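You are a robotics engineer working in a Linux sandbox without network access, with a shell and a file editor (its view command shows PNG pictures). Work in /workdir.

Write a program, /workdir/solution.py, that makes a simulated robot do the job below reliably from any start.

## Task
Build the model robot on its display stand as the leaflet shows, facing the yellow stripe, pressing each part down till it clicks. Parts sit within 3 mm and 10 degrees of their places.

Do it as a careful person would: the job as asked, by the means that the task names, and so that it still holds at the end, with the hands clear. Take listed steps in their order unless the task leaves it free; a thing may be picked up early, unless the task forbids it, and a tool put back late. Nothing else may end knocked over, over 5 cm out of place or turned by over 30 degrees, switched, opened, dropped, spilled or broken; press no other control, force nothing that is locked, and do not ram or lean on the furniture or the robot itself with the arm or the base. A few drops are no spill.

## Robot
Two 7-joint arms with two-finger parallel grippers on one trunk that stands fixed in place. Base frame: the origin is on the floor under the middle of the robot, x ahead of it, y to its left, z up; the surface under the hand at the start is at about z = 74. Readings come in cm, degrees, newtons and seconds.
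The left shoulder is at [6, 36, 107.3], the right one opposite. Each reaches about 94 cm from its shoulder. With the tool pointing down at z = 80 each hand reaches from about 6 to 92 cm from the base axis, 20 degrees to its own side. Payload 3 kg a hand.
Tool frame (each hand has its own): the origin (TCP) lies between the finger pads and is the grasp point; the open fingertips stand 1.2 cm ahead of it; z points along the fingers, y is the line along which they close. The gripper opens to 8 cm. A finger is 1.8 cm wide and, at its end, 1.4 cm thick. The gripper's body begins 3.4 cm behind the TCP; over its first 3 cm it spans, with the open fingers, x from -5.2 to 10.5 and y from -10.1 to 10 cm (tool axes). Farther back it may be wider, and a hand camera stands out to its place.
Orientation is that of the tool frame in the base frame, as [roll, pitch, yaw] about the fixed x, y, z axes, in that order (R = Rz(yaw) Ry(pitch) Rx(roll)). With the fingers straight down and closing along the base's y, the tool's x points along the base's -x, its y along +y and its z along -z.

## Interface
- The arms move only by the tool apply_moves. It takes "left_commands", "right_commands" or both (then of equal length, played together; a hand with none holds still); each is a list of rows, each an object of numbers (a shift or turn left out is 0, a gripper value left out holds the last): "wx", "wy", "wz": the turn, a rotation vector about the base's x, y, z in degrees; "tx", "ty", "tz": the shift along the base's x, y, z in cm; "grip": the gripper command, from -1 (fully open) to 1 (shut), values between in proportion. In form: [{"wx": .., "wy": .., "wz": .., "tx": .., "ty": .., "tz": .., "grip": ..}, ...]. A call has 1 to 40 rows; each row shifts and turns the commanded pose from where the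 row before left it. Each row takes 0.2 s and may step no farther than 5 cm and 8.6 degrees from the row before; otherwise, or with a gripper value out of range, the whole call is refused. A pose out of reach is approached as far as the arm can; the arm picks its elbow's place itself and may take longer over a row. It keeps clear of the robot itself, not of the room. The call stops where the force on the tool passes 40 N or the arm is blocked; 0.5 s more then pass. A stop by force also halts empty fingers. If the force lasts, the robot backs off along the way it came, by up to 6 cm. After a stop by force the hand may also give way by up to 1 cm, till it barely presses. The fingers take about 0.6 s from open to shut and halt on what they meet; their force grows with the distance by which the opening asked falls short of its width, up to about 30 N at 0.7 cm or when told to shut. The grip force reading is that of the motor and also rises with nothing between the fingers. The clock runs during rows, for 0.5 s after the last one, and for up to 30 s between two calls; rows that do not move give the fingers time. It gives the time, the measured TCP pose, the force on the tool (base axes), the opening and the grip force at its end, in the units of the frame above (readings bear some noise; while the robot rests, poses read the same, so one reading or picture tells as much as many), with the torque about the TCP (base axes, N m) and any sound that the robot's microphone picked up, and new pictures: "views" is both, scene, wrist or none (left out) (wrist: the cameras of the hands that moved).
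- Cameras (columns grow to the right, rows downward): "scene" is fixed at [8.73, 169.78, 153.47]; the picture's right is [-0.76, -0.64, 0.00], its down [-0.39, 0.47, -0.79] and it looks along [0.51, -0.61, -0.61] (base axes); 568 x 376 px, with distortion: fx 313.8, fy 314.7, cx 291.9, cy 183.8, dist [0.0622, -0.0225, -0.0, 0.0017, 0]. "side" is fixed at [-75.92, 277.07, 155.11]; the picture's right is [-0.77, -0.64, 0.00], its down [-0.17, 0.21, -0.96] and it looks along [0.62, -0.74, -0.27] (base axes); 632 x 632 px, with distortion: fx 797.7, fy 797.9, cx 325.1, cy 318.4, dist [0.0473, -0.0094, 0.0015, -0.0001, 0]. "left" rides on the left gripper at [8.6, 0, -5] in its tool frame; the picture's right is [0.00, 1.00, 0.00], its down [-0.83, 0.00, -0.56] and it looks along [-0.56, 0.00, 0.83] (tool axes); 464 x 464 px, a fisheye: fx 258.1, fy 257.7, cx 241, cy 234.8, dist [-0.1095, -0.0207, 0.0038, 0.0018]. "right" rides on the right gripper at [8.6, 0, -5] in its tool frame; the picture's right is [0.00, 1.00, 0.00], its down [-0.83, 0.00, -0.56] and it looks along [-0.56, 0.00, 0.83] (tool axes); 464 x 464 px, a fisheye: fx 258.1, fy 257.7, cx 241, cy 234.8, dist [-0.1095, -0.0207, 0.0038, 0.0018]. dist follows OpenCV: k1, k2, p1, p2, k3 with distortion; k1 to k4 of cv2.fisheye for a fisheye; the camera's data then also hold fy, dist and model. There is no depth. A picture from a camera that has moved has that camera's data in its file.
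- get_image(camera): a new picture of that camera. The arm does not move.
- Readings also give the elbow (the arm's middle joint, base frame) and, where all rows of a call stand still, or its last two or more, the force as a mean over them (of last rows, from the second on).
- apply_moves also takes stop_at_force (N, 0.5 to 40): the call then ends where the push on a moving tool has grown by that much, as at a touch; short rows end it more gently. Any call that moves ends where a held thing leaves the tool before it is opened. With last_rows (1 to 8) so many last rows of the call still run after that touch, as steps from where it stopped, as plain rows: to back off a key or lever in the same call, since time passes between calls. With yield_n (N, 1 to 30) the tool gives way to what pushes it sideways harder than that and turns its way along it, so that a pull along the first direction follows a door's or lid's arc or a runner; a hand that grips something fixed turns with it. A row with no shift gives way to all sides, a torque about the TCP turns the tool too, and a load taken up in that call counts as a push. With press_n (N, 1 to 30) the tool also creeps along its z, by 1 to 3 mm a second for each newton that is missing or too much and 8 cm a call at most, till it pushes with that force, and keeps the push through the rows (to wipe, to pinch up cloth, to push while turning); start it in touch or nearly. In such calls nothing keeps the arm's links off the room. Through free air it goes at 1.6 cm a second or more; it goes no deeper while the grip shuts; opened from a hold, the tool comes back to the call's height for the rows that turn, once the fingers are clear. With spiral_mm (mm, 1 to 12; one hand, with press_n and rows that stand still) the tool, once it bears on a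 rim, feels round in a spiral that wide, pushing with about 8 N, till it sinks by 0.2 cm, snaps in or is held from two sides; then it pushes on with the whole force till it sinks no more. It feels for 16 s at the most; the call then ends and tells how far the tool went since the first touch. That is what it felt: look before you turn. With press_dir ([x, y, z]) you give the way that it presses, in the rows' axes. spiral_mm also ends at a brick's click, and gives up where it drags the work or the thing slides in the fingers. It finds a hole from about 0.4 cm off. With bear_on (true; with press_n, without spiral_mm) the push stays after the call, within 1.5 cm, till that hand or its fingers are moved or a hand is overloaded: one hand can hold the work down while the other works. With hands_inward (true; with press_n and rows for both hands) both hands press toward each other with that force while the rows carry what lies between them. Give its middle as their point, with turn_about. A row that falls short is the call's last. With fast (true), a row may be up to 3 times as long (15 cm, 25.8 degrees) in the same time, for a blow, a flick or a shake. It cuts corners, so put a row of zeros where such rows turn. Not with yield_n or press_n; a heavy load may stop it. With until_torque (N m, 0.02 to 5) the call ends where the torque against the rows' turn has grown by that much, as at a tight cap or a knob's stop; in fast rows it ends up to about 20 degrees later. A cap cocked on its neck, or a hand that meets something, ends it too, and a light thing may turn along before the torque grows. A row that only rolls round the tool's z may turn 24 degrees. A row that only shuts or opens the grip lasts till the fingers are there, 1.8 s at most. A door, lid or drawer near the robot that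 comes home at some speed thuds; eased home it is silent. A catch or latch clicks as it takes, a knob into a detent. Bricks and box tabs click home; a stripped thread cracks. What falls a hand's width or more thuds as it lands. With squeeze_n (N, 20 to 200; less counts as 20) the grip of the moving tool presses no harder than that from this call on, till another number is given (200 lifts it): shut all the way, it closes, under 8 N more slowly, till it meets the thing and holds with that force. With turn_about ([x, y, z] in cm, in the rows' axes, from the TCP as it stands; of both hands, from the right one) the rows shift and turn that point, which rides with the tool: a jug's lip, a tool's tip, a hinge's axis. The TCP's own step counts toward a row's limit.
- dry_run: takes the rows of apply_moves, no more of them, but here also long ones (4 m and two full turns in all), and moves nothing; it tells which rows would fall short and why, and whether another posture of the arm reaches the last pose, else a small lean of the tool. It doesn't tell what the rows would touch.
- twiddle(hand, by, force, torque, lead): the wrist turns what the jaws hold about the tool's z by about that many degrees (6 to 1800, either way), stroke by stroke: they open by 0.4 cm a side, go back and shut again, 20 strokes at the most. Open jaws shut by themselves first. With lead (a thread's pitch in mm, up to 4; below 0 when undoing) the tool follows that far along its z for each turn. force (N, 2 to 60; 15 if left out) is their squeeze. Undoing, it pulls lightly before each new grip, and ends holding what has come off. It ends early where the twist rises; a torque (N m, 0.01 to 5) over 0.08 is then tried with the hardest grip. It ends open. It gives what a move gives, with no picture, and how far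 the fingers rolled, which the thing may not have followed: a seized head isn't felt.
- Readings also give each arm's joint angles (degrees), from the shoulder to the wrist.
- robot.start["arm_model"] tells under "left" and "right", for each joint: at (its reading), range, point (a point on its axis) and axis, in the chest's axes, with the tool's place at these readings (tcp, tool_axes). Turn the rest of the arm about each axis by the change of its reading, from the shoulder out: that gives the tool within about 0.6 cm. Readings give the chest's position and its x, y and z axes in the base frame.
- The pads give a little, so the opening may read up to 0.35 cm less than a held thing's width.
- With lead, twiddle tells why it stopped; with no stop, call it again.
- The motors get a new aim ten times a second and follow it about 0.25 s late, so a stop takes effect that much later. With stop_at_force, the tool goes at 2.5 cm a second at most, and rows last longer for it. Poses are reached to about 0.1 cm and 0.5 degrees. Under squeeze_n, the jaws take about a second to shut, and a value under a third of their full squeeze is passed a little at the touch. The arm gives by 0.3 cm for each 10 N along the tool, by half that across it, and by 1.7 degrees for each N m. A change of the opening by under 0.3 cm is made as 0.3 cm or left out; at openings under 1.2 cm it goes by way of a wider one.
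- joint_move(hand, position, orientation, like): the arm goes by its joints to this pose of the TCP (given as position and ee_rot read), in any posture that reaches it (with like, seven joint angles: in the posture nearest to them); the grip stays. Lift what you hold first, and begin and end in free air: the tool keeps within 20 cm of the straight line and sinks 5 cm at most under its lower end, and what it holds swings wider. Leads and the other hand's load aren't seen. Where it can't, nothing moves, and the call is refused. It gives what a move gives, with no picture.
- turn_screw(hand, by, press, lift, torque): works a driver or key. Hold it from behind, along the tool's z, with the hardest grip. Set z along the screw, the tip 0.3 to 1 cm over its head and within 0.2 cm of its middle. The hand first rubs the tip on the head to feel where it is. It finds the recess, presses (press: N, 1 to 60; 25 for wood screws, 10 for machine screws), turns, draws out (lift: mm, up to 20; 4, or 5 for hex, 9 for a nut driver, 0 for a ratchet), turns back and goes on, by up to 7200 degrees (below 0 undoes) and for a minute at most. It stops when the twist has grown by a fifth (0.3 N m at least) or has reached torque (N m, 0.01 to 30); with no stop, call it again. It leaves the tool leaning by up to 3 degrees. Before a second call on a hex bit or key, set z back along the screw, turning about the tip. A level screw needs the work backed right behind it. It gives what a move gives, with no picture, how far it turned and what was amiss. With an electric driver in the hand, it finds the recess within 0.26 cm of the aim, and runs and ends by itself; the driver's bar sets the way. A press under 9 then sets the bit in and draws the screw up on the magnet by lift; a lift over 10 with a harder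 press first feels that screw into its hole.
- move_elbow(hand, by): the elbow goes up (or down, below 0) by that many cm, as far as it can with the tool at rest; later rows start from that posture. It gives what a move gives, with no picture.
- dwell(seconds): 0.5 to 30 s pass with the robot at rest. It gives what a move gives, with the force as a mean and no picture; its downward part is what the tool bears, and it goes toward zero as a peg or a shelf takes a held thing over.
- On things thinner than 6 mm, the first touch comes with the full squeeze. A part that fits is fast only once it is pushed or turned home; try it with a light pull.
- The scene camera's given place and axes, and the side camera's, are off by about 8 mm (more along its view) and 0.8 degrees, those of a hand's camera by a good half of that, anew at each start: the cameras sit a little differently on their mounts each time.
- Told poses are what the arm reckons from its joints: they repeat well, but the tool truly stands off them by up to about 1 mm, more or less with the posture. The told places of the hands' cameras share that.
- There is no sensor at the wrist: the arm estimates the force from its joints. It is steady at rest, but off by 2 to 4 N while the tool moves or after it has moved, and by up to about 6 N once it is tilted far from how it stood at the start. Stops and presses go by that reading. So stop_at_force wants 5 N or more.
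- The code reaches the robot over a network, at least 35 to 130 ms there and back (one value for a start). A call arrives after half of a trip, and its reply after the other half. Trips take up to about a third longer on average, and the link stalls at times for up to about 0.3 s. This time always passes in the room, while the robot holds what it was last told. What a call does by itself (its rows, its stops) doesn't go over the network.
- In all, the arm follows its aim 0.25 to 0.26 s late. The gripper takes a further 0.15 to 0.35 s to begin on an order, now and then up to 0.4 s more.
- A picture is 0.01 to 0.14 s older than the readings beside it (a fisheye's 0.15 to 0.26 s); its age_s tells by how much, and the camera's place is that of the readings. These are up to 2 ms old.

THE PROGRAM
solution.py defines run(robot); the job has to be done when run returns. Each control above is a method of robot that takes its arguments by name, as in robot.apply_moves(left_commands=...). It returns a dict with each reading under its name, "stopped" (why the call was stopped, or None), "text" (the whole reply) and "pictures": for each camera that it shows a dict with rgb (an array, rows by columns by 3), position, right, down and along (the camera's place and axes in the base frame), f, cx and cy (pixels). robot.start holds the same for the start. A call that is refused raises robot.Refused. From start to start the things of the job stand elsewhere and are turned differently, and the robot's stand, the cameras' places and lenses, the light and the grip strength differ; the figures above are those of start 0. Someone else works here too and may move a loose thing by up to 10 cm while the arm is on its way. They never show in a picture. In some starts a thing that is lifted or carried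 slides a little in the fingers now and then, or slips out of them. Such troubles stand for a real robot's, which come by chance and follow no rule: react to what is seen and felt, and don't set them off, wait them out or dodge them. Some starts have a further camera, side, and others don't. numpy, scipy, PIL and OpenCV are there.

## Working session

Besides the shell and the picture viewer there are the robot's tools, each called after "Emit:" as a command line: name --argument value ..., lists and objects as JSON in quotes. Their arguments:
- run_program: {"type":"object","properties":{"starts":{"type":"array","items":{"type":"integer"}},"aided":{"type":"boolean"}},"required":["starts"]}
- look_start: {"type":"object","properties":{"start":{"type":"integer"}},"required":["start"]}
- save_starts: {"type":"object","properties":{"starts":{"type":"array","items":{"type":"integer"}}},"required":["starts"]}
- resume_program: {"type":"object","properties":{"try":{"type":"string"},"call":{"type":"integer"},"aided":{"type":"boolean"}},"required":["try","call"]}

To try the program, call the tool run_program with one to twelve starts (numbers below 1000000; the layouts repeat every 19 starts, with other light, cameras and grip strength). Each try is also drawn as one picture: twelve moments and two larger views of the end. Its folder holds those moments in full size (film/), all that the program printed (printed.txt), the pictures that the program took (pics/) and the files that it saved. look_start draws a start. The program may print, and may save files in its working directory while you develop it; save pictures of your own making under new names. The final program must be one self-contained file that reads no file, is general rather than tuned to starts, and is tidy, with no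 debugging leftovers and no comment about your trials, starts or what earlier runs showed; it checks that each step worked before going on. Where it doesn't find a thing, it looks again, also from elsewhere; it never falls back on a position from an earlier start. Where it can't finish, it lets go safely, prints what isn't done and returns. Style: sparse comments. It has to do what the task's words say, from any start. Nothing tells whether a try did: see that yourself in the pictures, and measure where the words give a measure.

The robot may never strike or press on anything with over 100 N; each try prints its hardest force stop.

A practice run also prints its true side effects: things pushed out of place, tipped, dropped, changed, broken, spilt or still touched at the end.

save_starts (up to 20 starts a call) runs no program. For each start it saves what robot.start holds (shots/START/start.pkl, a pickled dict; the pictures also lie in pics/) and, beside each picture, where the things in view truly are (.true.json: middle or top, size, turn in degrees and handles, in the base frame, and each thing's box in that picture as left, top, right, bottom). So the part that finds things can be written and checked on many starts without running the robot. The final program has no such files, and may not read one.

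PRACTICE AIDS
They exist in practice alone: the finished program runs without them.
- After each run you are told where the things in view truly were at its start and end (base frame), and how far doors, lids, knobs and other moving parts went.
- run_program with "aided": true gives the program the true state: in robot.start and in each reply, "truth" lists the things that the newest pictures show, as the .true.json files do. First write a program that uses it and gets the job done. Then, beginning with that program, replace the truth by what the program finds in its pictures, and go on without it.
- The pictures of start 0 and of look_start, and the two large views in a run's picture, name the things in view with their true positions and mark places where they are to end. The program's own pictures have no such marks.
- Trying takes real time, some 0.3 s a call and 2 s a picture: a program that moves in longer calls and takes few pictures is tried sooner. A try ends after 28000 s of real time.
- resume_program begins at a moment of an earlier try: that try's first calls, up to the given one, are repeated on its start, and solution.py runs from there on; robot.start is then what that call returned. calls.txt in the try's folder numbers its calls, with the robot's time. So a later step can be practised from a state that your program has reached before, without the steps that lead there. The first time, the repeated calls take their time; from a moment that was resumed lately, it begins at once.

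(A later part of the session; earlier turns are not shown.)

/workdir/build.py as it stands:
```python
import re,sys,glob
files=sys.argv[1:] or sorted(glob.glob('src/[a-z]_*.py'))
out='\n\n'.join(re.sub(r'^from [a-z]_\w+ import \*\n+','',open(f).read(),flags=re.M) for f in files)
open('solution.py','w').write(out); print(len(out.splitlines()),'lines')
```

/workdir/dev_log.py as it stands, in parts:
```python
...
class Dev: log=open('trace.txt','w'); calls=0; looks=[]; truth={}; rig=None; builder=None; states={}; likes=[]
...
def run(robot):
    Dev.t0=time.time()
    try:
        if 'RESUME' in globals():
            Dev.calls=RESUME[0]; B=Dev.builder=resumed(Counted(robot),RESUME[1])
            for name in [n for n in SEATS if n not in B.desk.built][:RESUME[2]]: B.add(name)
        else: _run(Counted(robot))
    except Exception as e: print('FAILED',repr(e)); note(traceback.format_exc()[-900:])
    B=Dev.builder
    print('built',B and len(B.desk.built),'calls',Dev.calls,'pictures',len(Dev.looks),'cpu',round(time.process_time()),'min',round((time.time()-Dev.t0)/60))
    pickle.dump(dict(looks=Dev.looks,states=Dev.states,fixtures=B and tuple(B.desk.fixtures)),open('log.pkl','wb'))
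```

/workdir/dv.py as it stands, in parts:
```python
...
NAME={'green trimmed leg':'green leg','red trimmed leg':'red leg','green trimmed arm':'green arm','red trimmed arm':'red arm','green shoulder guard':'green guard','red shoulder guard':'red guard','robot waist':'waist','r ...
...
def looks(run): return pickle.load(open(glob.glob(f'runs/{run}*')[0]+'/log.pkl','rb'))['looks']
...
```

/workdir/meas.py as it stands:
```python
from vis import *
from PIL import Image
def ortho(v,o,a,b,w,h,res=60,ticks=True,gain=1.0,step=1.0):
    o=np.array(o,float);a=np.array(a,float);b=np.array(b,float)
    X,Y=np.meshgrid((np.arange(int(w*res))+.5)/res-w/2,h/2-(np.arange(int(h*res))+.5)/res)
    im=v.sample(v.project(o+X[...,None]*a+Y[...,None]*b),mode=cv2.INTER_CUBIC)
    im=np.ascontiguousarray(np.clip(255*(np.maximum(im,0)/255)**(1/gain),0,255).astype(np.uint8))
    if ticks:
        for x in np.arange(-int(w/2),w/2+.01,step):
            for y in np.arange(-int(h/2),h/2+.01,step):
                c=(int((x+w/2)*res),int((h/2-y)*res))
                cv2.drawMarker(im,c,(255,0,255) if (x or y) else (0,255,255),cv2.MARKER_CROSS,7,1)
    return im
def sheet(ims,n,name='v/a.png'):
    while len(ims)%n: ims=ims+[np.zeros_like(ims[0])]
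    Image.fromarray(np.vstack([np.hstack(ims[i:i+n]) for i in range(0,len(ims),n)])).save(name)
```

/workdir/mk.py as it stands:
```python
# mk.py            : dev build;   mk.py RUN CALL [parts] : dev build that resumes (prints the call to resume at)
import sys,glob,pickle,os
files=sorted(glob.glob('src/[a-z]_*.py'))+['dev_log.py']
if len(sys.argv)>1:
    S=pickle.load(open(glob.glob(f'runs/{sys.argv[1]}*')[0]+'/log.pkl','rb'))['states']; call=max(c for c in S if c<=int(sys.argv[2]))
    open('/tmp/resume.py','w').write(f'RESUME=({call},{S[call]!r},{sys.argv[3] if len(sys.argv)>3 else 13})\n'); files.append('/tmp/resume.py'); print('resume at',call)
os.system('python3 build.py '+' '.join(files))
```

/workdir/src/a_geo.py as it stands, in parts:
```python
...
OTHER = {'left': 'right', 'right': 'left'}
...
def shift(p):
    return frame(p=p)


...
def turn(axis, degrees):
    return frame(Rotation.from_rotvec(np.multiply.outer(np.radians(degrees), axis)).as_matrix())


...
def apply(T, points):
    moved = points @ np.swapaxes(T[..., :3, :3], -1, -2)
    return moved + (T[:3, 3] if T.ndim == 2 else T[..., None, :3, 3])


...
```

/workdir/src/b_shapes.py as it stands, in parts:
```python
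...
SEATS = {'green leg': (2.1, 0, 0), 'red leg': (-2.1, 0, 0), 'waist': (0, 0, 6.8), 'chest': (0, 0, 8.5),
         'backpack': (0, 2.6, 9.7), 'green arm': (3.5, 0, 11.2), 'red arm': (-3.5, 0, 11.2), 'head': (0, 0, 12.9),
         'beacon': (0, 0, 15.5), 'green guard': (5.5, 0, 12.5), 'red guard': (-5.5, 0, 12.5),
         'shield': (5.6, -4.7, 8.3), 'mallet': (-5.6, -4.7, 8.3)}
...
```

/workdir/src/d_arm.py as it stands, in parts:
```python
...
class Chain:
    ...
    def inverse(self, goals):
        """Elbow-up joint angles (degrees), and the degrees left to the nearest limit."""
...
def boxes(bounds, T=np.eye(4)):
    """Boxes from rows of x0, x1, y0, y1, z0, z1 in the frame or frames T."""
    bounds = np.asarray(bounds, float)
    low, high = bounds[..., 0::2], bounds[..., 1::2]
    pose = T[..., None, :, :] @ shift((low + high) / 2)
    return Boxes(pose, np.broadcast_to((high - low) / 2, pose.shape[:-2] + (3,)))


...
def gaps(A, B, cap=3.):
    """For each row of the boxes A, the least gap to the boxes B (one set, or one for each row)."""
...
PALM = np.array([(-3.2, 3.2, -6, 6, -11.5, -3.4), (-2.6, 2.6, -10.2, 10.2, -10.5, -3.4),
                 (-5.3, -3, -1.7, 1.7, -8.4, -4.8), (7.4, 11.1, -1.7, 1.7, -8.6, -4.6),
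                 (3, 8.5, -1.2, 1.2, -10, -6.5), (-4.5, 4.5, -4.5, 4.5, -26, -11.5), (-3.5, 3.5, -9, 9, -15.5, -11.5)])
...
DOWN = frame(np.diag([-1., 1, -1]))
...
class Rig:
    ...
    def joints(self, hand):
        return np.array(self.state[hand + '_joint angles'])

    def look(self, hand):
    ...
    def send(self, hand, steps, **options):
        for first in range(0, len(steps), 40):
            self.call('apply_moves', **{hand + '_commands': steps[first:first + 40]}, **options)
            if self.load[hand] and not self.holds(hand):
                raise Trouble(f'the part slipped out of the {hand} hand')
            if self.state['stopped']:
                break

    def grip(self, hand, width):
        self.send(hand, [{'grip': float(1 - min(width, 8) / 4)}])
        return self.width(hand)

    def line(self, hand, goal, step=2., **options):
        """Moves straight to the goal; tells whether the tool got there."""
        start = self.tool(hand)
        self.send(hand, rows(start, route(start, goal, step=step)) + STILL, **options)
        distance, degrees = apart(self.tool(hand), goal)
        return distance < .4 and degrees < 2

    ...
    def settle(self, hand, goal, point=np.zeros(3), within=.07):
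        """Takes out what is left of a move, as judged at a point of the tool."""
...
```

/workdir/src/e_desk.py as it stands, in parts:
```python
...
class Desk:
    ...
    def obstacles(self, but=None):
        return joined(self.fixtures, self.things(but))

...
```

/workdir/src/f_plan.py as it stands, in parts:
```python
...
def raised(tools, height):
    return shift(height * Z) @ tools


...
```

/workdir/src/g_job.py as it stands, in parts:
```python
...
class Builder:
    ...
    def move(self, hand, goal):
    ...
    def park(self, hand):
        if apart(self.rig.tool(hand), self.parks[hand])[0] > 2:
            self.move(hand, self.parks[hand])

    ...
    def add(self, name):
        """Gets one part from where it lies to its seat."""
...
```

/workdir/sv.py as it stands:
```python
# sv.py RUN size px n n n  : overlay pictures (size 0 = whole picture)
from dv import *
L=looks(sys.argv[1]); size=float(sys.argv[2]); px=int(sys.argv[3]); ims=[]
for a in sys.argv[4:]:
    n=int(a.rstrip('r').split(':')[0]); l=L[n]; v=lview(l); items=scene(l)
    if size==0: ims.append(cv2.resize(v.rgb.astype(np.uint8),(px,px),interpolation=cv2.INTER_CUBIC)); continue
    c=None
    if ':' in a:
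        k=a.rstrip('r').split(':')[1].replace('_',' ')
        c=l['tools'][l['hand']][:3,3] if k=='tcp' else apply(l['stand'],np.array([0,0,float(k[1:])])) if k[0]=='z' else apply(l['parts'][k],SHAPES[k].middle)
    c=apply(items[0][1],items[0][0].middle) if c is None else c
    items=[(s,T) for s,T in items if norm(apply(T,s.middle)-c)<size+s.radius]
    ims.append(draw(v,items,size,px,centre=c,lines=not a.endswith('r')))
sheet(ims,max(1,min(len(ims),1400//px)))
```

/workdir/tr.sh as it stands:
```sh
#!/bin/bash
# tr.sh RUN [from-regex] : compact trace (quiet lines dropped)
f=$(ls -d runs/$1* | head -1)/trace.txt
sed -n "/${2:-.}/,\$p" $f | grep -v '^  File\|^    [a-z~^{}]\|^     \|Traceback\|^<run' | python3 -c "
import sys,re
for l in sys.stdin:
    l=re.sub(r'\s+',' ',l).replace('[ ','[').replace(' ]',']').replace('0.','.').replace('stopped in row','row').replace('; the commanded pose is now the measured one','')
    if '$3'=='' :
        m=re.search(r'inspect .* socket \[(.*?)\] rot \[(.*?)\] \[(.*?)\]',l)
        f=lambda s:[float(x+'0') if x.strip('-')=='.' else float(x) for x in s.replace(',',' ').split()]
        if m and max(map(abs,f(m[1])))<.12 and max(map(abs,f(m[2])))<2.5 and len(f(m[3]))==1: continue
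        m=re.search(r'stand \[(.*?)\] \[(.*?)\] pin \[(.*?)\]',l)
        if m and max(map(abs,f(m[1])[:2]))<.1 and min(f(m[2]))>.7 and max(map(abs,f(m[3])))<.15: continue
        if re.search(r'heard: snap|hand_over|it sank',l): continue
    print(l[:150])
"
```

View /workdir/runs/015_start26/film.png

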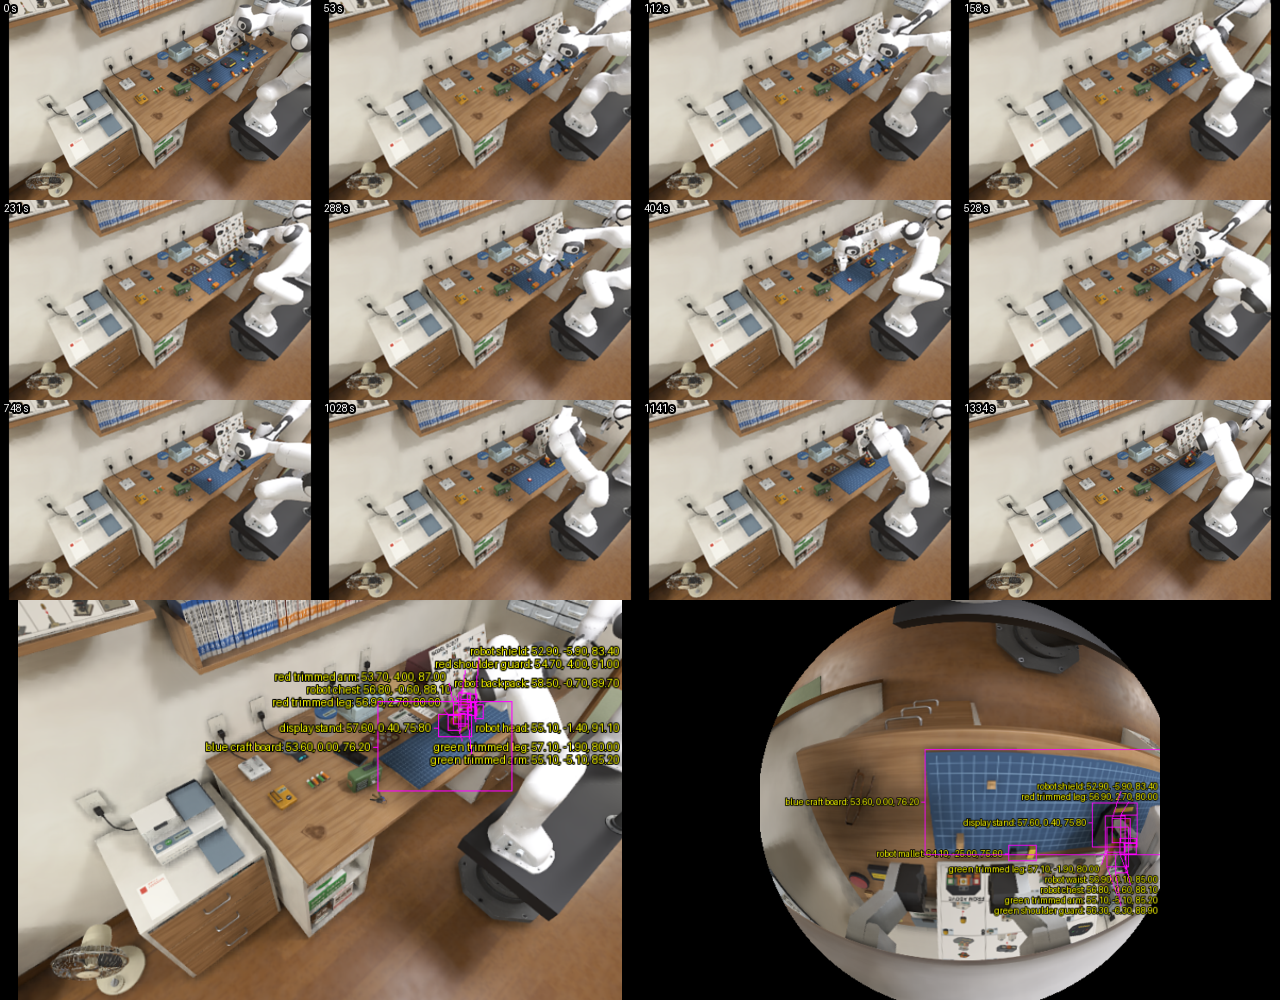

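```bash
cd /workdir; grep -n 'press\|heard\|^\[[0-9]*\] [A-Z]\|STOP' runs/015_start26/trace.txt | cut -c1-140 | sed -n 1,110p
```

```text
2:[49] GREEN LEG t 72 cpu 40
17:[96]    press 8 at [-0.    0.05  0.16] F0 -0.3 F [2.3, -1.1, 4.7]
18:[97]     heard: snap
19:[97]    press 18 at [0.01 0.02 0.03] F0 4.7 F [-6.2, -4.7, 18.9]
20:[99] RED LEG t 192 cpu 46
35:[144]    press 8 at [-0.01  0.06  0.17] F0 -1.9 F [1.7, -1.8, 7.8]
36:[145]     heard: snap
37:[145]    press 18 at [0.01 0.02 0.04] F0 7.8 F [-5.2, -7.7, 16.8]
38:[147] WAIST t 281 cpu 51
47:[174]    press 8 at [0.04 0.07 0.15] F0 1.2 F [-2.6, 1.1, 6.8]
48:[175]    press 18 at [0.06 0.08 0.12] F0 6.8 F [-4.6, 2.2, 17.4]
49:[176]     heard: snap
50:[176]    press 25 at [0.04 0.07 0.03] F0 17.4 F [-7.8, 4.4, 26.1]
51:[178] CHEST t 342 cpu 56
60:[201]    press 8 at [0.   0.05 0.16] F0 2.3 F [-2.4, 2.7, 6.4]
61:[202]    press 18 at [0.07 0.07 0.14] F0 6.4 F [-3.3, 3.5, 17.4]
62:[203]     heard: snap
63:[203]    press 25 at [0.07 0.04 0.02] F0 17.4 F [-5.9, 5.6, 24.5]
64:[205] BACKPACK t 393 cpu 59
80:[252]    press 8 at [-0.05  0.06  0.85] F0 1.0 F [0.2, -3.8, 8.9]
81:[253]    press 8 spiral_mm at [-0.33  0.58  0.3 ] F0 8.9 F [3.7, -2.9, 6.5]
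82:[254]     heard: snap
83:[254]    press 18 at [-0.35  0.66  0.04] F0 6.5 F [4.0, -3.5, 16.5]
84:[256] GREEN ARM t 507 cpu 66
93:[281]    press 8 at [ 0.02 -0.01  0.2 ] F0 3.5 F [1.8, -1.7, 4.3]
94:[282]    press 18 at [0.02 0.02 0.16] F0 4.3 F [-2.1, -2.5, 18.6]
95:[283]     heard: snap
96:[283]    press 25 at [-0.02  0.01  0.05] F0 18.6 F [-5.3, -2.5, 24.4]
97:[285] RED ARM t 557 cpu 70
112:[328]    press 8 at [0.02 0.04 0.16] F0 -1.3 F [0.9, -3.5, 7.7]
113:[329]    press 18 at [0.   0.08 0.14] F0 7.7 F [-3.3, -6.3, 18.3]
114:[330]     heard: snap, pop
115:[330]    press 25 at [-0.22  0.05 -0.06] F0 18.3 F [-2.8, -3.9, 25.1]
116:[332] HEAD t 639 cpu 76
125:[358]    press 8 at [-0.06  0.05  0.8 ] F0 2.7 F [1.6, -3.5, 7.9]
126:[359]    press 8 spiral_mm at [-0.03  0.32  0.38] F0 7.9 F [-1.0, -2.9, 8.7]
127:[360]     heard: snap, snap
128:[360]    press 18 at [-0.05  0.18  0.08] F0 8.7 F [-5.7, -5.6, 18.3]
129:[362] BEACON t 715 cpu 81
142:[408]    STOP stopped in row 10 (left hand): the force on the tool changed by as much as was asked; the commanded pose now l
172:[517]    press 8 at [ 0.04 -0.01  0.19] F0 2.5 F [-2.0, 3.2, 6.4]
173:[518]     heard: snap
174:[518]    press 18 at [0.08 0.04 0.04] F0 6.4 F [-2.2, 4.4, 19.4]
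175:[520] GREEN GUARD t 1043 cpu 121
184:[547]    press 8 at [-0.03 -0.02  0.22] F0 0.5 F [-0.1, 0.1, 6.9]
185:[548]    press 18 at [-0.06  0.06  0.18] F0 6.9 F [-2.2, -3.2, 18.6]
186:[549]     heard: snap, pop
187:[549]    press 25 at [ 0.18  0.08 -0.05] F0 18.6 F [-4.2, -7.5, 25.1]
188:[551] RED GUARD t 1099 cpu 125
197:[577]    press 8 at [-0.03  0.03  0.19] F0 0.5 F [-1.2, 4.9, 7.2]
198:[578]    press 18 at [-0.11  0.09  0.06] F0 7.2 F [-2.7, 7.9, 17.4]
199:[579]     heard: snap
200:[579]    press 25 at [-0.09  0.11 -0.01] F0 17.4 F [-2.9, 10.7, 24.7]
201:[581] SHIELD t 1148 cpu 129
223:[650]    press 8 at [-0.02  0.04 -0.3 ] F0 0.4 F [-4.1, 1.8, 1.1]
224:[651]    press 18 at [ 0.17  0.03 -0.79] F0 1.1 F [-6.6, 0.7, 16.6]
225:[652]    press 25 at [ 0.4   0.12 -0.91] F0 16.6 F [-5.4, -1.7, 23.9]
226:[653]    press 30 at [ 0.52  0.22 -1.  ] F0 23.9 F [-5.5, -4.2, 29.5]
227:[654]    press 30 at [ 0.53  0.24 -1.02] F0 29.5 F [-5.7, -4.1, 29.4]
234:[664]    press 8 at [ 0.02 -0.11 -0.05] F0 1.5 F [-4.0, 0.7, 4.7]
235:[665]    press 18 at [ 0.36 -0.15 -0.98] F0 4.7 F [-6.7, -2.0, 16.6]
236:[666]    press 25 at [ 0.43 -0.11 -1.11] F0 16.6 F [-7.8, -2.4, 24.2]
237:[667]    press 30 at [ 0.5  -0.02 -1.18] F0 24.2 F [-9.4, -1.3, 29.0]
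238:[668]    press 30 at [ 0.51 -0.   -1.21] F0 29.0 F [-7.9, -2.2, 30.6]
245:[676]    press 8 at [ 0.04 -0.09  0.1 ] F0 1.4 F [-6.4, 1.7, 5.3]
246:[677]    press 18 at [ 0.19 -0.01 -0.84] F0 5.3 F [-7.5, 0.7, 16.2]
247:[678]    press 25 at [ 0.37  0.04 -0.95] F0 16.2 F [-7.0, -2.1, 23.8]
248:[679]    press 30 at [ 0.55  0.13 -1.09] F0 23.8 F [-5.7, -5.1, 29.0]
249:[680]    press 30 at [ 0.56  0.16 -1.1 ] F0 29.0 F [-5.7, -5.0, 29.0]
251:[680] Traceback (most recent call last):
```

```bash
cd /workdir; for r in 22 20 19; do echo RUN $r; grep -n 'press\|heard\|^\[[0-9]*\] [A-Z]' runs/015_start$r/trace.txt | cut -d: -f2- | cut -c1-110 | sed 's/  */ /g'; done | grep -v 'press 8 at \[[-0-9. ]* 0.1[0-9]*\]'
```

```text
RUN 22
[49] GREEN LEG t 76 cpu 33
[92] press 18 at [0.03 0.08 0.15] F0 6.7 F [-5.0, 4.7, 17.6]
[93] heard: snap
[93] press 25 at [0.02 0.02 0.01] F0 17.6 F [-8.5, 6.8, 24.5]
[95] RED LEG t 188 cpu 39
[137] press 18 at [-0.01 0.07 0.15] F0 7.6 F [-7.9, -3.0, 17.7]
[138] heard: snap
[138] press 25 at [-0. 0.04 0.04] F0 17.7 F [-12.4, -6.4, 24.1]
[140] WAIST t 267 cpu 45
[168] heard: snap
[168] press 18 at [0.02 0.08 0.03] F0 7.7 F [-7.1, -3.8, 17.1]
[170] CHEST t 324 cpu 49
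[197] press 18 at [0.1 0.05 0.1 ] F0 5.9 F [-1.1, -0.1, 17.7]
[198] heard: snap
[198] press 25 at [ 0.06 0.01 -0.01] F0 17.7 F [-2.7, 1.5, 24.1]
[200] BACKPACK t 376 cpu 52
[244] press 8 at [0.02 0.02 0.55] F0 -0.4 F [0.6, 0.5, 6.8]
[245] press 8 spiral_mm at [-0.08 0.27 0.4 ] F0 6.8 F [1.9, -1.7, -3.1]
[246] heard: snap
[246] press 18 at [-0.07 0.45 0.08] F0 -3.1 F [-1.5, -4.2, 17.5]
[248] GREEN ARM t 470 cpu 58
[272] press 18 at [-0.02 0.04 0.1 ] F0 7.3 F [-6.4, -2.2, 18.5]
[273] heard: snap, pop
[273] press 25 at [0.05 0.06 0.01] F0 18.5 F [-7.5, -3.5, 26.3]
[274] heard: snap
[275] RED ARM t 515 cpu 62
[342] press 18 at [0.01 0.09 0.13] F0 7.3 F [-7.1, -3.6, 16.5]
[343] heard: snap, pop
[343] press 25 at [-0.35 0.07 -0.14] F0 16.5 F [-5.2, -0.9, 24.5]
[345] HEAD t 651 cpu 87
[370] press 8 at [0.02 0.03 0.6 ] F0 -0.7 F [0.7, 0.4, 6.3]
[371] heard: snap
[371] press 8 spiral_mm at [-0.21 0.39 0.39] F0 6.3 F [-2.0, -0.8, -1.8]
[373] BEACON t 716 cpu 91
[422] press 8 at [-0.03 0.13 0.9 ] F0 -1.3 F [-0.2, 0.2, 8.5]
[423] press 8 spiral_mm at [-0.17 0.26 0.78] F0 8.5 F [-1.1, -0.6, 5.6]
[432] press 8 at [-0.04 0.12 0.76] F0 -1.2 F [-2.9, -1.1, 8.2]
[433] press 8 spiral_mm at [0.02 0.05 0.76] F0 8.2 F [0.2, 1.6, 6.3]
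[441] heard: snap
[443] GREEN GUARD t 858 cpu 102
[470] heard: snap
[470] press 18 at [ 0.24 0.1 -0.02] F0 6.4 F [-6.1, -7.5, 16.7]
[472] RED GUARD t 909 cpu 106
[498] press 8 at [-0.04 0.12 0.22] F0 2.1 F [-0.8, 2.0, 6.6]
[499] heard: snap
[499] press 18 at [-0.08 0.17 0.01] F0 6.6 F [-2.7, 7.4, 17.1]
[501] SHIELD t 958 cpu 110
[539] Traceback (most recent call last):
RUN 20
[49] GREEN LEG t 71 cpu 34
[125] heard: snap
[125] press 18 at [-0.03 0.1 0.07] F0 7.3 F [-7.5, -8.2, 20.0]
[127] RED LEG t 244 cpu 62
[157] press 8 at [-0.04 -0.02 0.76] F0 -1.5 F [-2.9, 0.1, 6.5]
[158] press 8 spiral_mm at [0.35 0.21 0.15] F0 6.5 F [-1.0, -0.4, 0.0]
[159] press 18 at [0.33 0.26 0.09] F0 0.0 F [-6.2, -3.0, 16.7]
[160] press 25 at [0.27 0.32 0.08] F0 16.7 F [-6.8, -2.4, 24.0]
[161] press 30 at [0.24 0.35 0.1 ] F0 24.0 F [-8.0, -2.3, 29.6]
[162] heard: snap
[162] press 30 at [-0. 0.32 0.03] F0 29.6 F [-9.7, 1.6, 27.5]
[164] WAIST t 322 cpu 67
[191] press 18 at [-0.01 0.1 0.13] F0 6.8 F [-4.4, -0.9, 17.5]
[192] heard: snap
[192] press 25 at [0.02 0.09 0.02] F0 17.5 F [-7.0, 0.1, 23.9]
[194] CHEST t 375 cpu 71
[220] heard: snap
[220] press 18 at [0.03 0.05 0.04] F0 8.1 F [-3.9, -0.8, 16.9]
[222] BACKPACK t 420 cpu 75
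[270] Traceback (most recent call last):
RUN 19
[49] GREEN LEG t 79 cpu 35
[74] heard: snap
[74] press 18 at [-0.01 0.05 0.03] F0 8.1 F [-3.3, 0.9, 17.7]
[76] RED LEG t 154 cpu 39
[125] press 18 at [-0.04 0.07 0.15] F0 7.5 F [-4.0, -2.1, 18.5]
[126] heard: snap
[126] press 25 at [-0.06 0.08 0.04] F0 18.5 F [-9.5, -6.8, 25.8]
[128] WAIST t 248 cpu 45
[155] press 18 at [ 0.07 -0. 0.14] F0 7.3 F [-5.8, 5.2, 18.5]
[156] heard: snap
[156] press 25 at [0.04 0.01 0.04] F0 18.5 F [-8.8, 7.0, 25.7]
[158] CHEST t 303 cpu 49
```

```bash
cd /workdir; export OMP_NUM_THREADS=1; cat > d20.py <<'E'
from dv import *
L=looks(sys.argv[1]); names=['stand']+list(SEATS); last=None
print('     ',' '.join(f'{n[:6] if " " not in n else n[0]+n.split()[1][:4]:>6}' for n in names))
for k,l in enumerate(L):
    if not l['built'] or not l['truth']: continue
    tr={NAME.get(t['name'],t['name']):t for t in l['truth']}
    row=[(f"{tr[n]['centre'][2]:.1f}"+(f"/{tr[n]['tilt']}" if tr[n].get('tilt') else '') if n in tr and n in ('stand',)+l['built'] else '') for n in names]
    if last is None or any(a and a!=b for a,b in zip(row,last)):
        print(f"{l['call']:5}",' '.join(f'{a:>6}' for a in row))
    last=[a or b for a,b in zip(row,last or row)]
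E
python3 d20.py 015_start26; python3 d20.py 015_start22
```

```text
       stand   gleg   rleg  waist  chest backpa   garm   rarm   head beacon  gguar  rguar shield mallet
  103   75.8   80.0                                                                                    
  153          80.0   80.0                                                                             
  182          80.0   80.0   84.2                                                                      
  209          80.0   80.0   84.2   87.3                                                               
  260   75.8   80.0   80.0   84.2   87.3 88.3/1                                                        
  291   75.8   80.0   80.0   84.2   87.3 88.3/1   86.1                                                 
  336          80.0   80.0   84.3   87.4 88.5/1   86.3   86.3                                          
  366   75.8   80.0   80.0   84.2   87.3   88.3   86.1   86.1   90.7                                   
  526   75.8   80.0   80.0   84.2   87.3   88.3   86.1   86.1   90.7   92.7                            
  557          80.0   80.0   84.3   87.4   88.5   86.2   86.3   90.8   92.8   89.7                     
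  569          80.0   80.0   84.3   87.4   88.5   86.3   86.3   90.8   92.8   89.7                     
  587          80.0   80.0   84.3   87.4   88.5   86.3   86.3   90.8   92.8   89.7   89.7              
       stand   gleg   rleg  waist  chest backpa   garm   rarm   head beacon  gguar  rguar shield mallet
   99   75.8   80.0                                                                                    
  146          80.0   80.0                                                                             
  176          80.0   80.0   84.2                                                                      
  204          80.0   80.0   84.2   87.3                                                               
  252   75.8   80.0   80.0   84.2   87.3 88.4/2                                                        
  281          80.0   80.0   84.2   87.3 88.4/2   86.2                                                 
  349          80.0   80.0   84.3   87.4 88.5/2   86.3   86.3                                          
  377          80.0   80.0   84.3   87.4 88.5/1   86.3   86.3 91.0/3                                   
  427   75.8   80.0   80.0   84.3   87.4 88.5/1   86.3   86.3   90.8                                   
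  447   75.8   80.0   80.0   84.3   87.4 88.5/1   86.3   86.3   90.8   92.8                            
  478          80.0   80.0   84.3   87.4 88.5/1   86.3   86.3   90.8   92.8   89.7                     
  490          80.0   80.0   84.3   87.4 88.5/1   86.2   86.3   90.8   92.8   89.7                     
  507          80.0   80.0   84.3   87.4 88.5/1   86.3   86.3   90.8   92.8   89.7   89.7              
```

```bash
cd /workdir
python3 - <<'E'
import re
s=open('mk.py').read()
s=s.replace("os.system(","files+=sys.argv[4:]\nos.system(")
open('mk.py','w').write(s)
s=open('dev_log.py').read()
s=s.replace("[:RESUME[2]]: B.add(name)\n","[:RESUME[2]]: B.add(name)\n            if 'experiment' in globals(): experiment(B)\n")
open('dev_log.py','w').write(s)
s=open('tr.sh').read()
s=s.replace("heard: snap|hand_over","heard: snap \\$|hand_over").replace(".replace('0.','.')","; l=re.sub(r'(?<![0-9])0\\.','.',l); l=l")
open('tr.sh','w').write(s)
E
cat > x1.py <<'E'
def tell(B,hand):
    B.rig.look(hand); print('    z',{n:(Dev.truth[n]['centre'][2],Dev.truth[n].get('tilt')) for n in ('stand',)+B.desk.built if n in Dev.truth})
def poke(B,hand,spot,forces,until='pop'):
    rig,desk=B.rig,B.desk; B.park(OTHER[hand]); rig.grip(hand,0)
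    tools=shift(apply(desk.stand,np.array(spot,float))+1.5*Z)@turn(Z,np.arange(0,360,15))@DOWN
    g=gaps(boxes(PALM,tools),desk.obstacles(),1.); q,room=rig.chain[hand].inverse(tools)
    tool=tools[np.argmax(g+np.minimum(room,25)/50-np.abs(q-rig.joints(hand)).sum(1)/500)]
    B.move(hand,raised(tool,4)); rig.line(hand,tool,.5,stop_at_force=10); rig.settle(hand,tool); print('poke',spot,'gap',g.max())
    for n in forces:
        rig.heard=''; rig.send(hand,[{}]*8,press_n=float(n),press_dir=[0,0,-1.])
        print('  ',n,(rig.tool(hand)[:3,3]-tool[:3,3]+.3*Z).round(2),rig.state[hand+'_force'],rig.heard)
        if until in rig.heard or rig.tool(hand)[2,3]<tool[2,3]-.8: break
    rig.heard=''; rig.line(hand,raised(tool,4),.5); print('  off',rig.heard); tell(B,hand)
def experiment(B):
    ramp=(5,8,11,14,17,20,23,26,30)
    for hand,spot in (('right',(5.5,0,13.2)),('right',(5.6,-4.7,9)),('left',(-5.5,0,13.2)),('left',(-5.6,-4.7,9))):
        poke(B,hand,spot,ramp)
        poke(B,hand,(0,0,16.02),(8,18,25,30),'none')
E
python3 mk.py 015_start26 366 0 x1.py
```

```text
1904 lines
resume at 362
```

Emit:
resume_program --try "015_start26" --call 362 --aided true

```text
start 26: the program ran to its end; ended at 878 s after 86 calls; force stops 0; side effects: none; picture: runs/016_start26/film.png
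truly, at the start (base frame, cm): red trimmed leg middle [40.5, -1.4, 75.8], turned 169.0 degrees; green trimmed leg middle [54.8, -22.6, 76.3], turned 23.0 degrees; robot waist middle [61.6, 22.4, 76.0], turned 99.0 degrees; robot chest middle [43.5, 34.5, 77.3], turned 87.0 degrees; robot backpack middle [66.4, 36.1, 75.8], turned 40.0 degrees; red trimmed arm middle [43.3, 8.2, 76.7], turned -139.0 degrees; red shoulder guard middle [52.7, 31.6, 75.6], turned -13.0 degrees; green trimmed arm middle [41.9, -10.7, 75.9], turned 170.0 degrees; green shoulder guard middle [50.8, -13.8, 75.6], turned -79.0 degrees; robot head middle [44.2, -39.8, 76.4], turned 56.0 degrees; yellow beacon middle [43.6, -26.5, 75.5], turned -1.0 degrees; robot shield middle [56.1, -37.3, 75.9], turned 6.0 degrees; robot mallet middle [64.0, -25.0, 75.6], turned -93.0 degrees; display stand middle [57.0, 0.0, 75.8], turned -90.0 degrees; blue craft board middle [53.5, 0.0, 76.2], turned -90.0 degrees; robot leaflet middle [77.9, -23.0, 87.3], turned -90.0 degrees
truly, at the end (base frame, cm): red trimmed leg middle [57.0, 2.7, 80.0], turned -88.0 degrees; green trimmed leg middle [57.1, -1.9, 80.0], turned -88.0 degrees; robot waist middle [57.5, 0.4, 84.3], turned -89.0 degrees; robot chest middle [58.4, 0.5, 87.4], turned -90.0 degrees; robot backpack middle [60.5, 0.5, 88.5], turned -88.0 degrees; red trimmed arm middle [55.4, 5.1, 86.3], turned -90.0 degrees; red shoulder guard middle [52.8, 31.7, 75.6], turned -13.0 degrees; green trimmed arm middle [55.5, -4.3, 86.3], turned -89.0 degrees; green shoulder guard middle [50.9, -13.7, 75.6], turned -79.0 degrees; robot head middle [57.6, 0.4, 90.8], turned -90.0 degrees; yellow beacon middle [43.7, -26.4, 75.6], turned -1.0 degrees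; robot shield middle [56.2, -37.2, 75.9], turned 6.0 degrees; robot mallet middle [64.1, -25.0, 75.6], turned -93.0 degrees; display stand middle [57.6, 0.5, 75.8], turned -88.0 degrees; blue craft board middle [53.6, 0.1, 76.2], turned -90.0 degrees; calculator plus button middle [69.1, 11.0, 75.6], slid to -0.0 (shut 0.0, open 0.2)
truly, parts that move: spares drawer slides from 0 (shut) to 95 (open) mm: 0 at the start, 0 to 0 on the way, 0 at the end; washers drawer slides from 0 (shut) to 95 (open) mm: 0 at the start, 0 to 0 on the way, 0 at the end; calculator plus button slides from 0 (shut) to 2 (open) mm: -0 at the start, -0 to -0 on the way, -0 at the end; calculator clear button slides from 0 (shut) to 2 (open) mm: -0 at the start, -0 to -0 on the way, -0 at the end; calculator zero button slides from 0 (shut) to 2 (open) mm: -0 at the start, -0 to -0 on the way, -0 at the end; calculator equals button slides from 0 (shut) to 2 (open) mm: -0 at the start, -0 to -0 on the way, -0 at the end; wind-up radio crank turns from 0 (shut) to 360 (open) degrees: -0 at the start, -0 to -0 on the way, -0 at the end; wind-up radio mode switch slides from 0 (shut) to 16 (open) mm: 0 at the start, 0 to 0 on the way, 0 at the end
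  0.    0.01] [0.5, -2.8, 7.1] 
   11 [-0.    0.01  0.01] [-1.0, -3.7, 11.2] 
   14 [-0.04  0.   -1.37] [-2.8, -5.3, 9.3] heard: pop
  off 
    z {'stand': (75.8, 0), 'green leg': (80.0, 0), 'red leg': (80.0, 0), 'waist': (84.3, 0), 'chest': (87.4, 0), 'backpack': (88.5, 0), 'green arm': (86.3, 0), 'red arm': (86.3, 0), 'head': (90.8, 0)}
poke (0, 0, 16.02) gap 1.0
   8 [0.09 0.09 0.16] [1.6, -2.5, 7.6] 
   18 [0.11 0.12 0.04] [-0.9, -3.6, 17.1] heard: snap
   25 [0.14 0.14 0.03] [-3.3, -5.2, 24.8] 
   30 [0.15 0.14 0.02] [-3.8, -6.1, 29.7] 
  off 
    z {'stand': (75.8, 0), 'green leg': (80.0, 0), 'red leg': (80.0, 0), 'waist': (84.2, 0), 'chest': (87.3, 0), 'backpack': (88.3, 0), 'green arm': (86.1, 0), 'red arm': (86.1, 0), 'head': (90.7, 0)}
poke (-5.5, 0, 13.2) gap 1.0
   5 [ 0.01 -0.01  0.15] [-2.6, 2.3, 4.9] 
   8 [ 0.03 -0.01  0.15] [-4.2, 3.1, 9.4] 
   11 [ 0.04 -0.01  0.14] [-4.7, 3.8, 11.4] 
   14 [ 0.04 -0.02  0.14] [-4.8, 5.8, 15.8] 
   17 [0.1  0.16 0.02] [-4.2, 6.3, 15.7] heard: pop
  off 
    z {'stand': (75.8, 0), 'green leg': (80.0, 0), 'red leg': (80.0, 0), 'waist': (84.3, 0), 'chest': (87.4, 0), 'backpack': (88.5, 0), 'green arm': (86.3, 0), 'red arm': (86.3, 0), 'head': (90.8, 0)}
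poke (0, 0, 16.02) gap 1.0
   8 [ 0.   -0.01  0.34] [-3.0, 1.0, 6.6] 
   18 [ 0.17 -0.06  0.25] [-2.2, 1.5, 18.0] 
   25 [ 0.06 -0.07  0.19] [-7.6, 3.7, 25.5] heard: snap
   30 [ 0.08 -0.08  0.18] [-8.8, 4.4, 29.7] 
  off 
    z {'stand': (75.8, 0), 'green leg': (80.0, 0), 'red leg': (80.0, 0), 'waist': (84.2, 0), 'chest': (87.3, 0), 'backpack': (88.3, 0), 'green arm': (86.1, 0), 'red arm': (86.1, 0), 'head': (90.7, 0)}
poke (-5.6, -4.7, 9) gap 0.8772242725791479
   5 [ 0.03 -0.    0.1 ] [-4.1, 2.6, 6.7] 
   8 [ 0.04 -0.    0.1 ] [-4.1, 2.7, 6.9] 
   11 [ 0.01 -0.01 -1.17] [-4.1, 2.7, 6.9] heard: pop
  off 
    z {'stand': (75.8, 0), 'green leg': (80.0, 0), 'red leg': (80.0, 0), 'waist': (84.7, 17), 'chest': (87.8, 17), 'backpack': (89.4, 16), 'green arm': (86.3, 17), 'red arm': (85.5, 17), 'head': (90.9, 17)}
poke (0, 0, 16.02) gap 1.0
   8 [ 0.06 -0.06  0.22] [-1.1, -0.3, 8.0] 
   18 [ 0.14 -0.22  0.11] [-0.1, -3.2, 18.3] 
   25 [ 0.19 -0.34  0.07] [-0.5, -4.9, 24.0] 
   30 [ 0.23 -0.46  0.01] [0.8, -6.1, 28.8] 
  off 
    z {'stand': (75.8, 0), 'green leg': (80.0, 0), 'red leg': (80.0, 0), 'waist': (84.3, 0), 'chest': (87.4, 0), 'backpack': (88.5, 0), 'green arm': (86.3, 0), 'red arm': (86.3, 0), 'head': (90.8, 0)}
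built 8 calls 448 pictures 8 cpu 3 min 5
```

```bash
cd /workdir; head -32 runs/016_start26/printed.txt | cut -c1-150
```

```text
poke (5.5, 0, 13.2) gap 1.0
   5 [ 0.06 -0.03  0.01] [0.3, -2.6, 5.3] 
   8 [ 0.08 -0.04  0.01] [-0.6, -3.0, 7.3] 
   11 [ 0.09 -0.05  0.  ] [-1.8, -3.9, 11.4] 
   14 [ 0.09 -0.04  0.  ] [-0.9, -5.5, 13.6] 
   17 [ 0.1  -0.04  0.  ] [-1.6, -5.9, 15.9] 
   20 [ 0.11 -0.05 -0.01] [-2.6, -7.0, 20.1] 
   23 [ 0.18 -0.24 -0.08] [-3.8, -9.8, 23.2] heard: pop
  off 
    z {'stand': (75.8, 0), 'green leg': (80.0, 0), 'red leg': (80.0, 0), 'waist': (84.3, 0), 'chest': (87.4, 0), 'backpack': (88.5, 0), 'green arm': (
poke (0, 0, 16.02) gap 1.0
   8 [ 0.04 -0.02  0.19] [1.6, -2.7, 7.9] 
   18 [ 0.07 -0.02  0.08] [-1.1, -3.7, 18.0] heard: snap
   25 [0.09 0.01 0.08] [-2.6, -5.4, 25.1] 
   30 [0.12 0.03 0.07] [-4.7, -7.1, 31.0] 
  off 
    z {'stand': (75.8, 0), 'green leg': (80.0, 0), 'red leg': (80.0, 0), 'waist': (84.2, 0), 'chest': (87.3, 0), 'backpack': (88.3, 0), 'green arm': (
poke (5.6, -4.7, 9) gap 0.9722919053346539
   5 [-0.01  0.    0.02] [0.9, -2.4, 6.6] 
   8 [-0.01  0.    0.01] [0.5, -2.8, 7.1] 
   11 [-0.    0.01  0.01] [-1.0, -3.7, 11.2] 
   14 [-0.04  0.   -1.37] [-2.8, -5.3, 9.3] heard: pop
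  off 
    z {'stand': (75.8, 0), 'green leg': (80.0, 0), 'red leg': (80.0, 0), 'waist': (84.3, 0), 'chest': (87.4, 0), 'backpack': (88.5, 0), 'green arm': (
poke (0, 0, 16.02) gap 1.0
   8 [0.09 0.09 0.16] [1.6, -2.5, 7.6] 
   18 [0.11 0.12 0.04] [-0.9, -3.6, 17.1] heard: snap
   25 [0.14 0.14 0.03] [-3.3, -5.2, 24.8] 
   30 [0.15 0.14 0.02] [-3.8, -6.1, 29.7] 
  off 
    z {'stand': (75.8, 0), 'green leg': (80.0, 0), 'red leg': (80.0, 0), 'waist': (84.2, 0), 'chest': (87.3, 0), 'backpack': (88.3, 0), 'green arm': (
poke (-5.5, 0, 13.2) gap 1.0
```

```bash
cd /workdir
cat dimfit.py | head -50; grep -n 'BACKPACK' -A22 runs/015_start26/trace.txt | grep 'inspect\|stand\|search' | cut -c1-120;  grep -n 'BACKPACK' -A32 runs/015_start20/trace.txt | cut -c1-140
```

```text
from dv import *
def rebuilt(solids,B):
    out=[]
    for s,b in zip(solids,B):
        lo,hi=s.corners.min(0),s.corners.max(0)
        out.append(Solid(s.colour,b[0::2]+(s.corners-lo)/(hi-lo)*(b[1::2]-b[0::2]),s.rounded))
    return Shape(out)
def dimfit(solids,obs,rounds=(5,4,3,3,2,2,2,1.5,1.5),prior=30.,bias=0.):
    """obs: list of [views,T,mirror,bodies]"""
    sh=Shape(solids); B0=sh.bounds.copy(); B=B0.copy(); nb=B.size; N=nb+6*len(obs)+1; bb=bias
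    for reach in rounds:
        sh=rebuilt(solids,B); tw=Shape(red_twin(sh.solids))
        H=np.zeros((N,N)); g=np.zeros(N); tot=[]
        for k,(V,T,mir,bod) in enumerate(obs):
            S=tw if mir else sh; M=np.array([-1,1,1]) if mir else np.ones(3)
            for v in V:
                m=edge_marks(v,S,T,reach,bod)
                if not len(m[0]): continue
                idx=np.array([np.flatnonzero((S.points==p).all(1))[0] for p in m[0]]); own=S.owner[idx]
                w=norm(m[2])+1e-9; n=m[2]/w[:,None]
                a,b=(v.sample(v.tone[...,2].copy(),m[1]+s*2*n) for s in(-1,1))
                con=np.clip(a-b,-1,1)*w
                r=misses(v,m,T)+bb*con
                Jp=np.stack([(misses(v,(m[0]+1e-3*e,)+m[1:],T)+bb*con-r)*1e3 for e in np.eye(3)],1)
                J=np.zeros((len(r),N)); p=m[0]*M; t=(p-B[own][:,0::2])/(B[own][:,1::2]-B[own][:,0::2])
                for ax in range(3):
                    J[np.arange(len(r)),own*6+2*ax]=Jp[:,ax]*M[ax]*(1-t[:,ax]); J[np.arange(len(r)),own*6+2*ax+1]=Jp[:,ax]*M[ax]*t[:,ax]
                J[:,nb+6*k:nb+6*k+3]=Jp; J[:,nb+6*k+3:nb+6*k+6]=np.cross(m[0],Jp); J[:,-1]=con
                W=1/(1+(r/(reach/5))**2); H+=(J.T*W)@J; g+=J.T@(W*r); tot.append(np.abs(r/w)[w>.4])
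        H[np.arange(nb),np.arange(nb)]+=prior; g[:nb]+=prior*(B-B0).ravel(); H[np.arange(nb,N),np.arange(nb,N)]+=1; H[-1,-1]+=1e9
        x=-np.linalg.solve(H,g); B=B+x[:nb].reshape(B.shape); bb+=0
        B[:,1::2]=np.maximum(B[:,1::2],B[:,0::2]+.02)
        for k,o in enumerate(obs): o[1]=o[1]@twist(x[nb+6*k:nb+6*k+6])
    info=np.diag(H)[:nb].reshape(B.shape)
    print('  bias',round(bb,2),'median px',np.median(np.concatenate(tot)).round(2),'size',B[:,1::2].max(0)-B[:,0::2].min(0))
    for s,b0,b,i in zip(solids,B0,B,info): print('  ','DARK GREY WHITE ORANGE RED GREEN YELLOW TEAL'.split()[s.colour].ljust(6),' '.join(f'{u:5.2f}>{w:5.2f}' if q>600 else f'{u:5.2f}      ' for u,w,q in zip(b0,b,i)))
    return rebuilt(solids,B)
if __name__=='__main__':
    for n in sys.argv[1:]:
        obs=[]; D={run:(loadcal(run,[n,'green '+n,'red '+n]),pickle.load(open(f'runs/{run}/ref.pkl','rb'))) for run in RUNS}
        for run,((L,mat),ref) in D.items():
            for m in ([n] if n in SHAPES else ['green '+n,'red '+n]):
                V=[l['v'] for l in L if NAME.get(l['tag'],l['tag'])==m]
                if m in ref and V: obs.append([V,fit(V,SHAPES[m],ref[m],(3,2)),m.startswith('red'),()])
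        print(n); sh=dimfit(SOLIDS[n if n in SHAPES else 'green '+n],obs)
        print('   low corner above mat',np.array([apply(o[1],(Shape(red_twin(sh.solids)) if o[2] else sh).corners)[:,2].min()-74.8 for o in obs]))
        sheet([draw(v,[(Shape(red_twin(sh.solids)) if o[2] else sh,o[1])],2.2*sh.radius,300) for o in obs[:5] for v in o[0][:2]],5,f'v/dim_{n}.png')
65-[212]   search [49, 50] backpack missing [] best 0.98 off {'backpack': 0.1} 2s
67-[223]    inspect left [52] socket [ 0.05 -0.01  0.14] rot [ 0.5 -2.6  0.1] [0.91]
70-[227]    inspect left [53] socket [ 0.01  0.03 -0.02] rot [ 0.2 -0.1 -0. ] [0.76]
71-[232]    inspect left [54, 55] socket [-0.03  0.   -0.08] rot [-0.3  1.4  0. ] [0.8]
73-[239]    inspect right [56, 57] socket [-0.09 -0.04  0.01] rot [ 0.3 -0.8  0.4] [0.91]
76-[247]    inspect right [58] socket [-0.03  0.03  0.  ] rot [ 0.2 -1.  -0.1] [0.8]
77-[247]    stand [ 0.03 -0.01 -0.15] [0.76] pin [-0.04 -0.01  0.03]
78-[250]    inspect right [59] socket [0.05 0.01 0.  ] rot [-0.3  1.7  0.1] [0.76]
79-[250]    stand [-0.01  0.02  0.16] [0.7] pin [-0.    0.    0.02]
85-[263]   search [60, 61] green arm missing [] best 0.99 off {'green arm': 0.0} 1s
66:[222] BACKPACK t 420 cpu 75
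67-[229]   search [52, 53] backpack missing [] best 0.97 off {'backpack': 0.1} 2s
68-[236]   seized left close x [0.   1.25 2.  ] [-0. -1.  0.] w 3.74 3.7 like [0.97]
69-[238]    inspect left [55] socket [0.04 0.01 0.08] rot [-0.  -1.7  0.1] [0.91]
70-[238]   plan left pass 7.7 tilt 30 0s
71-[238]   hand_over
72-[241]    inspect left [56] socket [-0.01  0.01 -0.02] rot [-0.2 -0.1 -0.1] [0.78]
73-[246]    inspect left [57, 58] socket [ 0.02  0.01 -0.02] rot [-0.   0.2  0.1] [0.74]
74-[249]   seized right close x [0.   0.25 4.75] [ 0. -0. -1.] w 3.33 3.23 like [0.74]
75-[253]    inspect right [59, 60] socket [ 0.08 -0.06 -0.02] rot [ 0.2  1.6 -0.2] [0.9]
76-[255]   plan right seat 1.1 tilt 2 0s
77-[259]    inspect right [61] socket [-0.07  0.07 -0.02] rot [ 0.  -1.  -0.1] [0.73]
78-[259]    stand [-0.04 -0.02 -0.03] [0.67] pin [0.05 0.04 0.  ]
79-[260]    STOP stopped in row 9 (right hand): the force on the tool changed by as much as was asked; the commanded pose now l
80-[260]  TROUBLE the backpack meets something on its way down [0.67]
81-[261]   plan right seat 1.1 tilt 1 0s
82-[264]    inspect right [62] socket [-0.14 -0.02 -0.03] rot [-0.1 -2.6  0.2] [0.71]
83-[264]    stand [0.03 0.01 0.05] [0.65] pin [ 0.03 -0.03 -0.01]
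84-[265]    STOP stopped in row 9 (right hand): the force on the tool changed by as much as was asked; the commanded pose now l
85-[265]  TROUBLE the backpack meets something on its way down [0.65]
86-[266]   plan right seat 0.9 tilt 2 0s
87-[269]    inspect right [63] socket [-0.15  0.03 -0.02] rot [-0.1 -3.2 -0.1] [0.79]
88-[269]    stand [ 0.01 -0.01 -0.05] [0.71] pin [ 0.01 -0.02  0.01]
89-[270]    STOP stopped in row 8 (right hand): the force on the tool changed by as much as was asked; the commanded pose now l
90-[270]  TROUBLE the backpack meets something on its way down [0.71]
91-[270] Traceback (most recent call last):
92-  File "solution.py", line 1876, in run
93-    else: _run(Counted(robot))
94-          ~~~~^^^^^^^^^^^^^^^^
95-  File "solution.py", line 1786, in run
96-    builder.add(name)
97-    ~~~~~~~~~~~^^^^^^
98-  File "solution.py", line 1801, in g
```

```bash
cd /workdir; export OMP_NUM_THREADS=1; python3 sv.py 015_start26 8 350 55 57 58 59 55r 57r 58r 59r 60:backpack 52 56 56r 2>&1 | tail -3 ; python3 sv.py 015_start26 8 350 55 57 58 59 55r 57r 58r 59r 52 54 56 56r
```

```text
    c=l['tools'][l['hand']][:3,3] if k=='tcp' else apply(l['stand'],np.array([0,0,float(k[1:])])) if k[0]=='z' else apply(l['parts'][k],SHAPES[k].middle)
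                                                                                                                          ~~~~~~~~~~^^^
KeyError: 'backpack'
```

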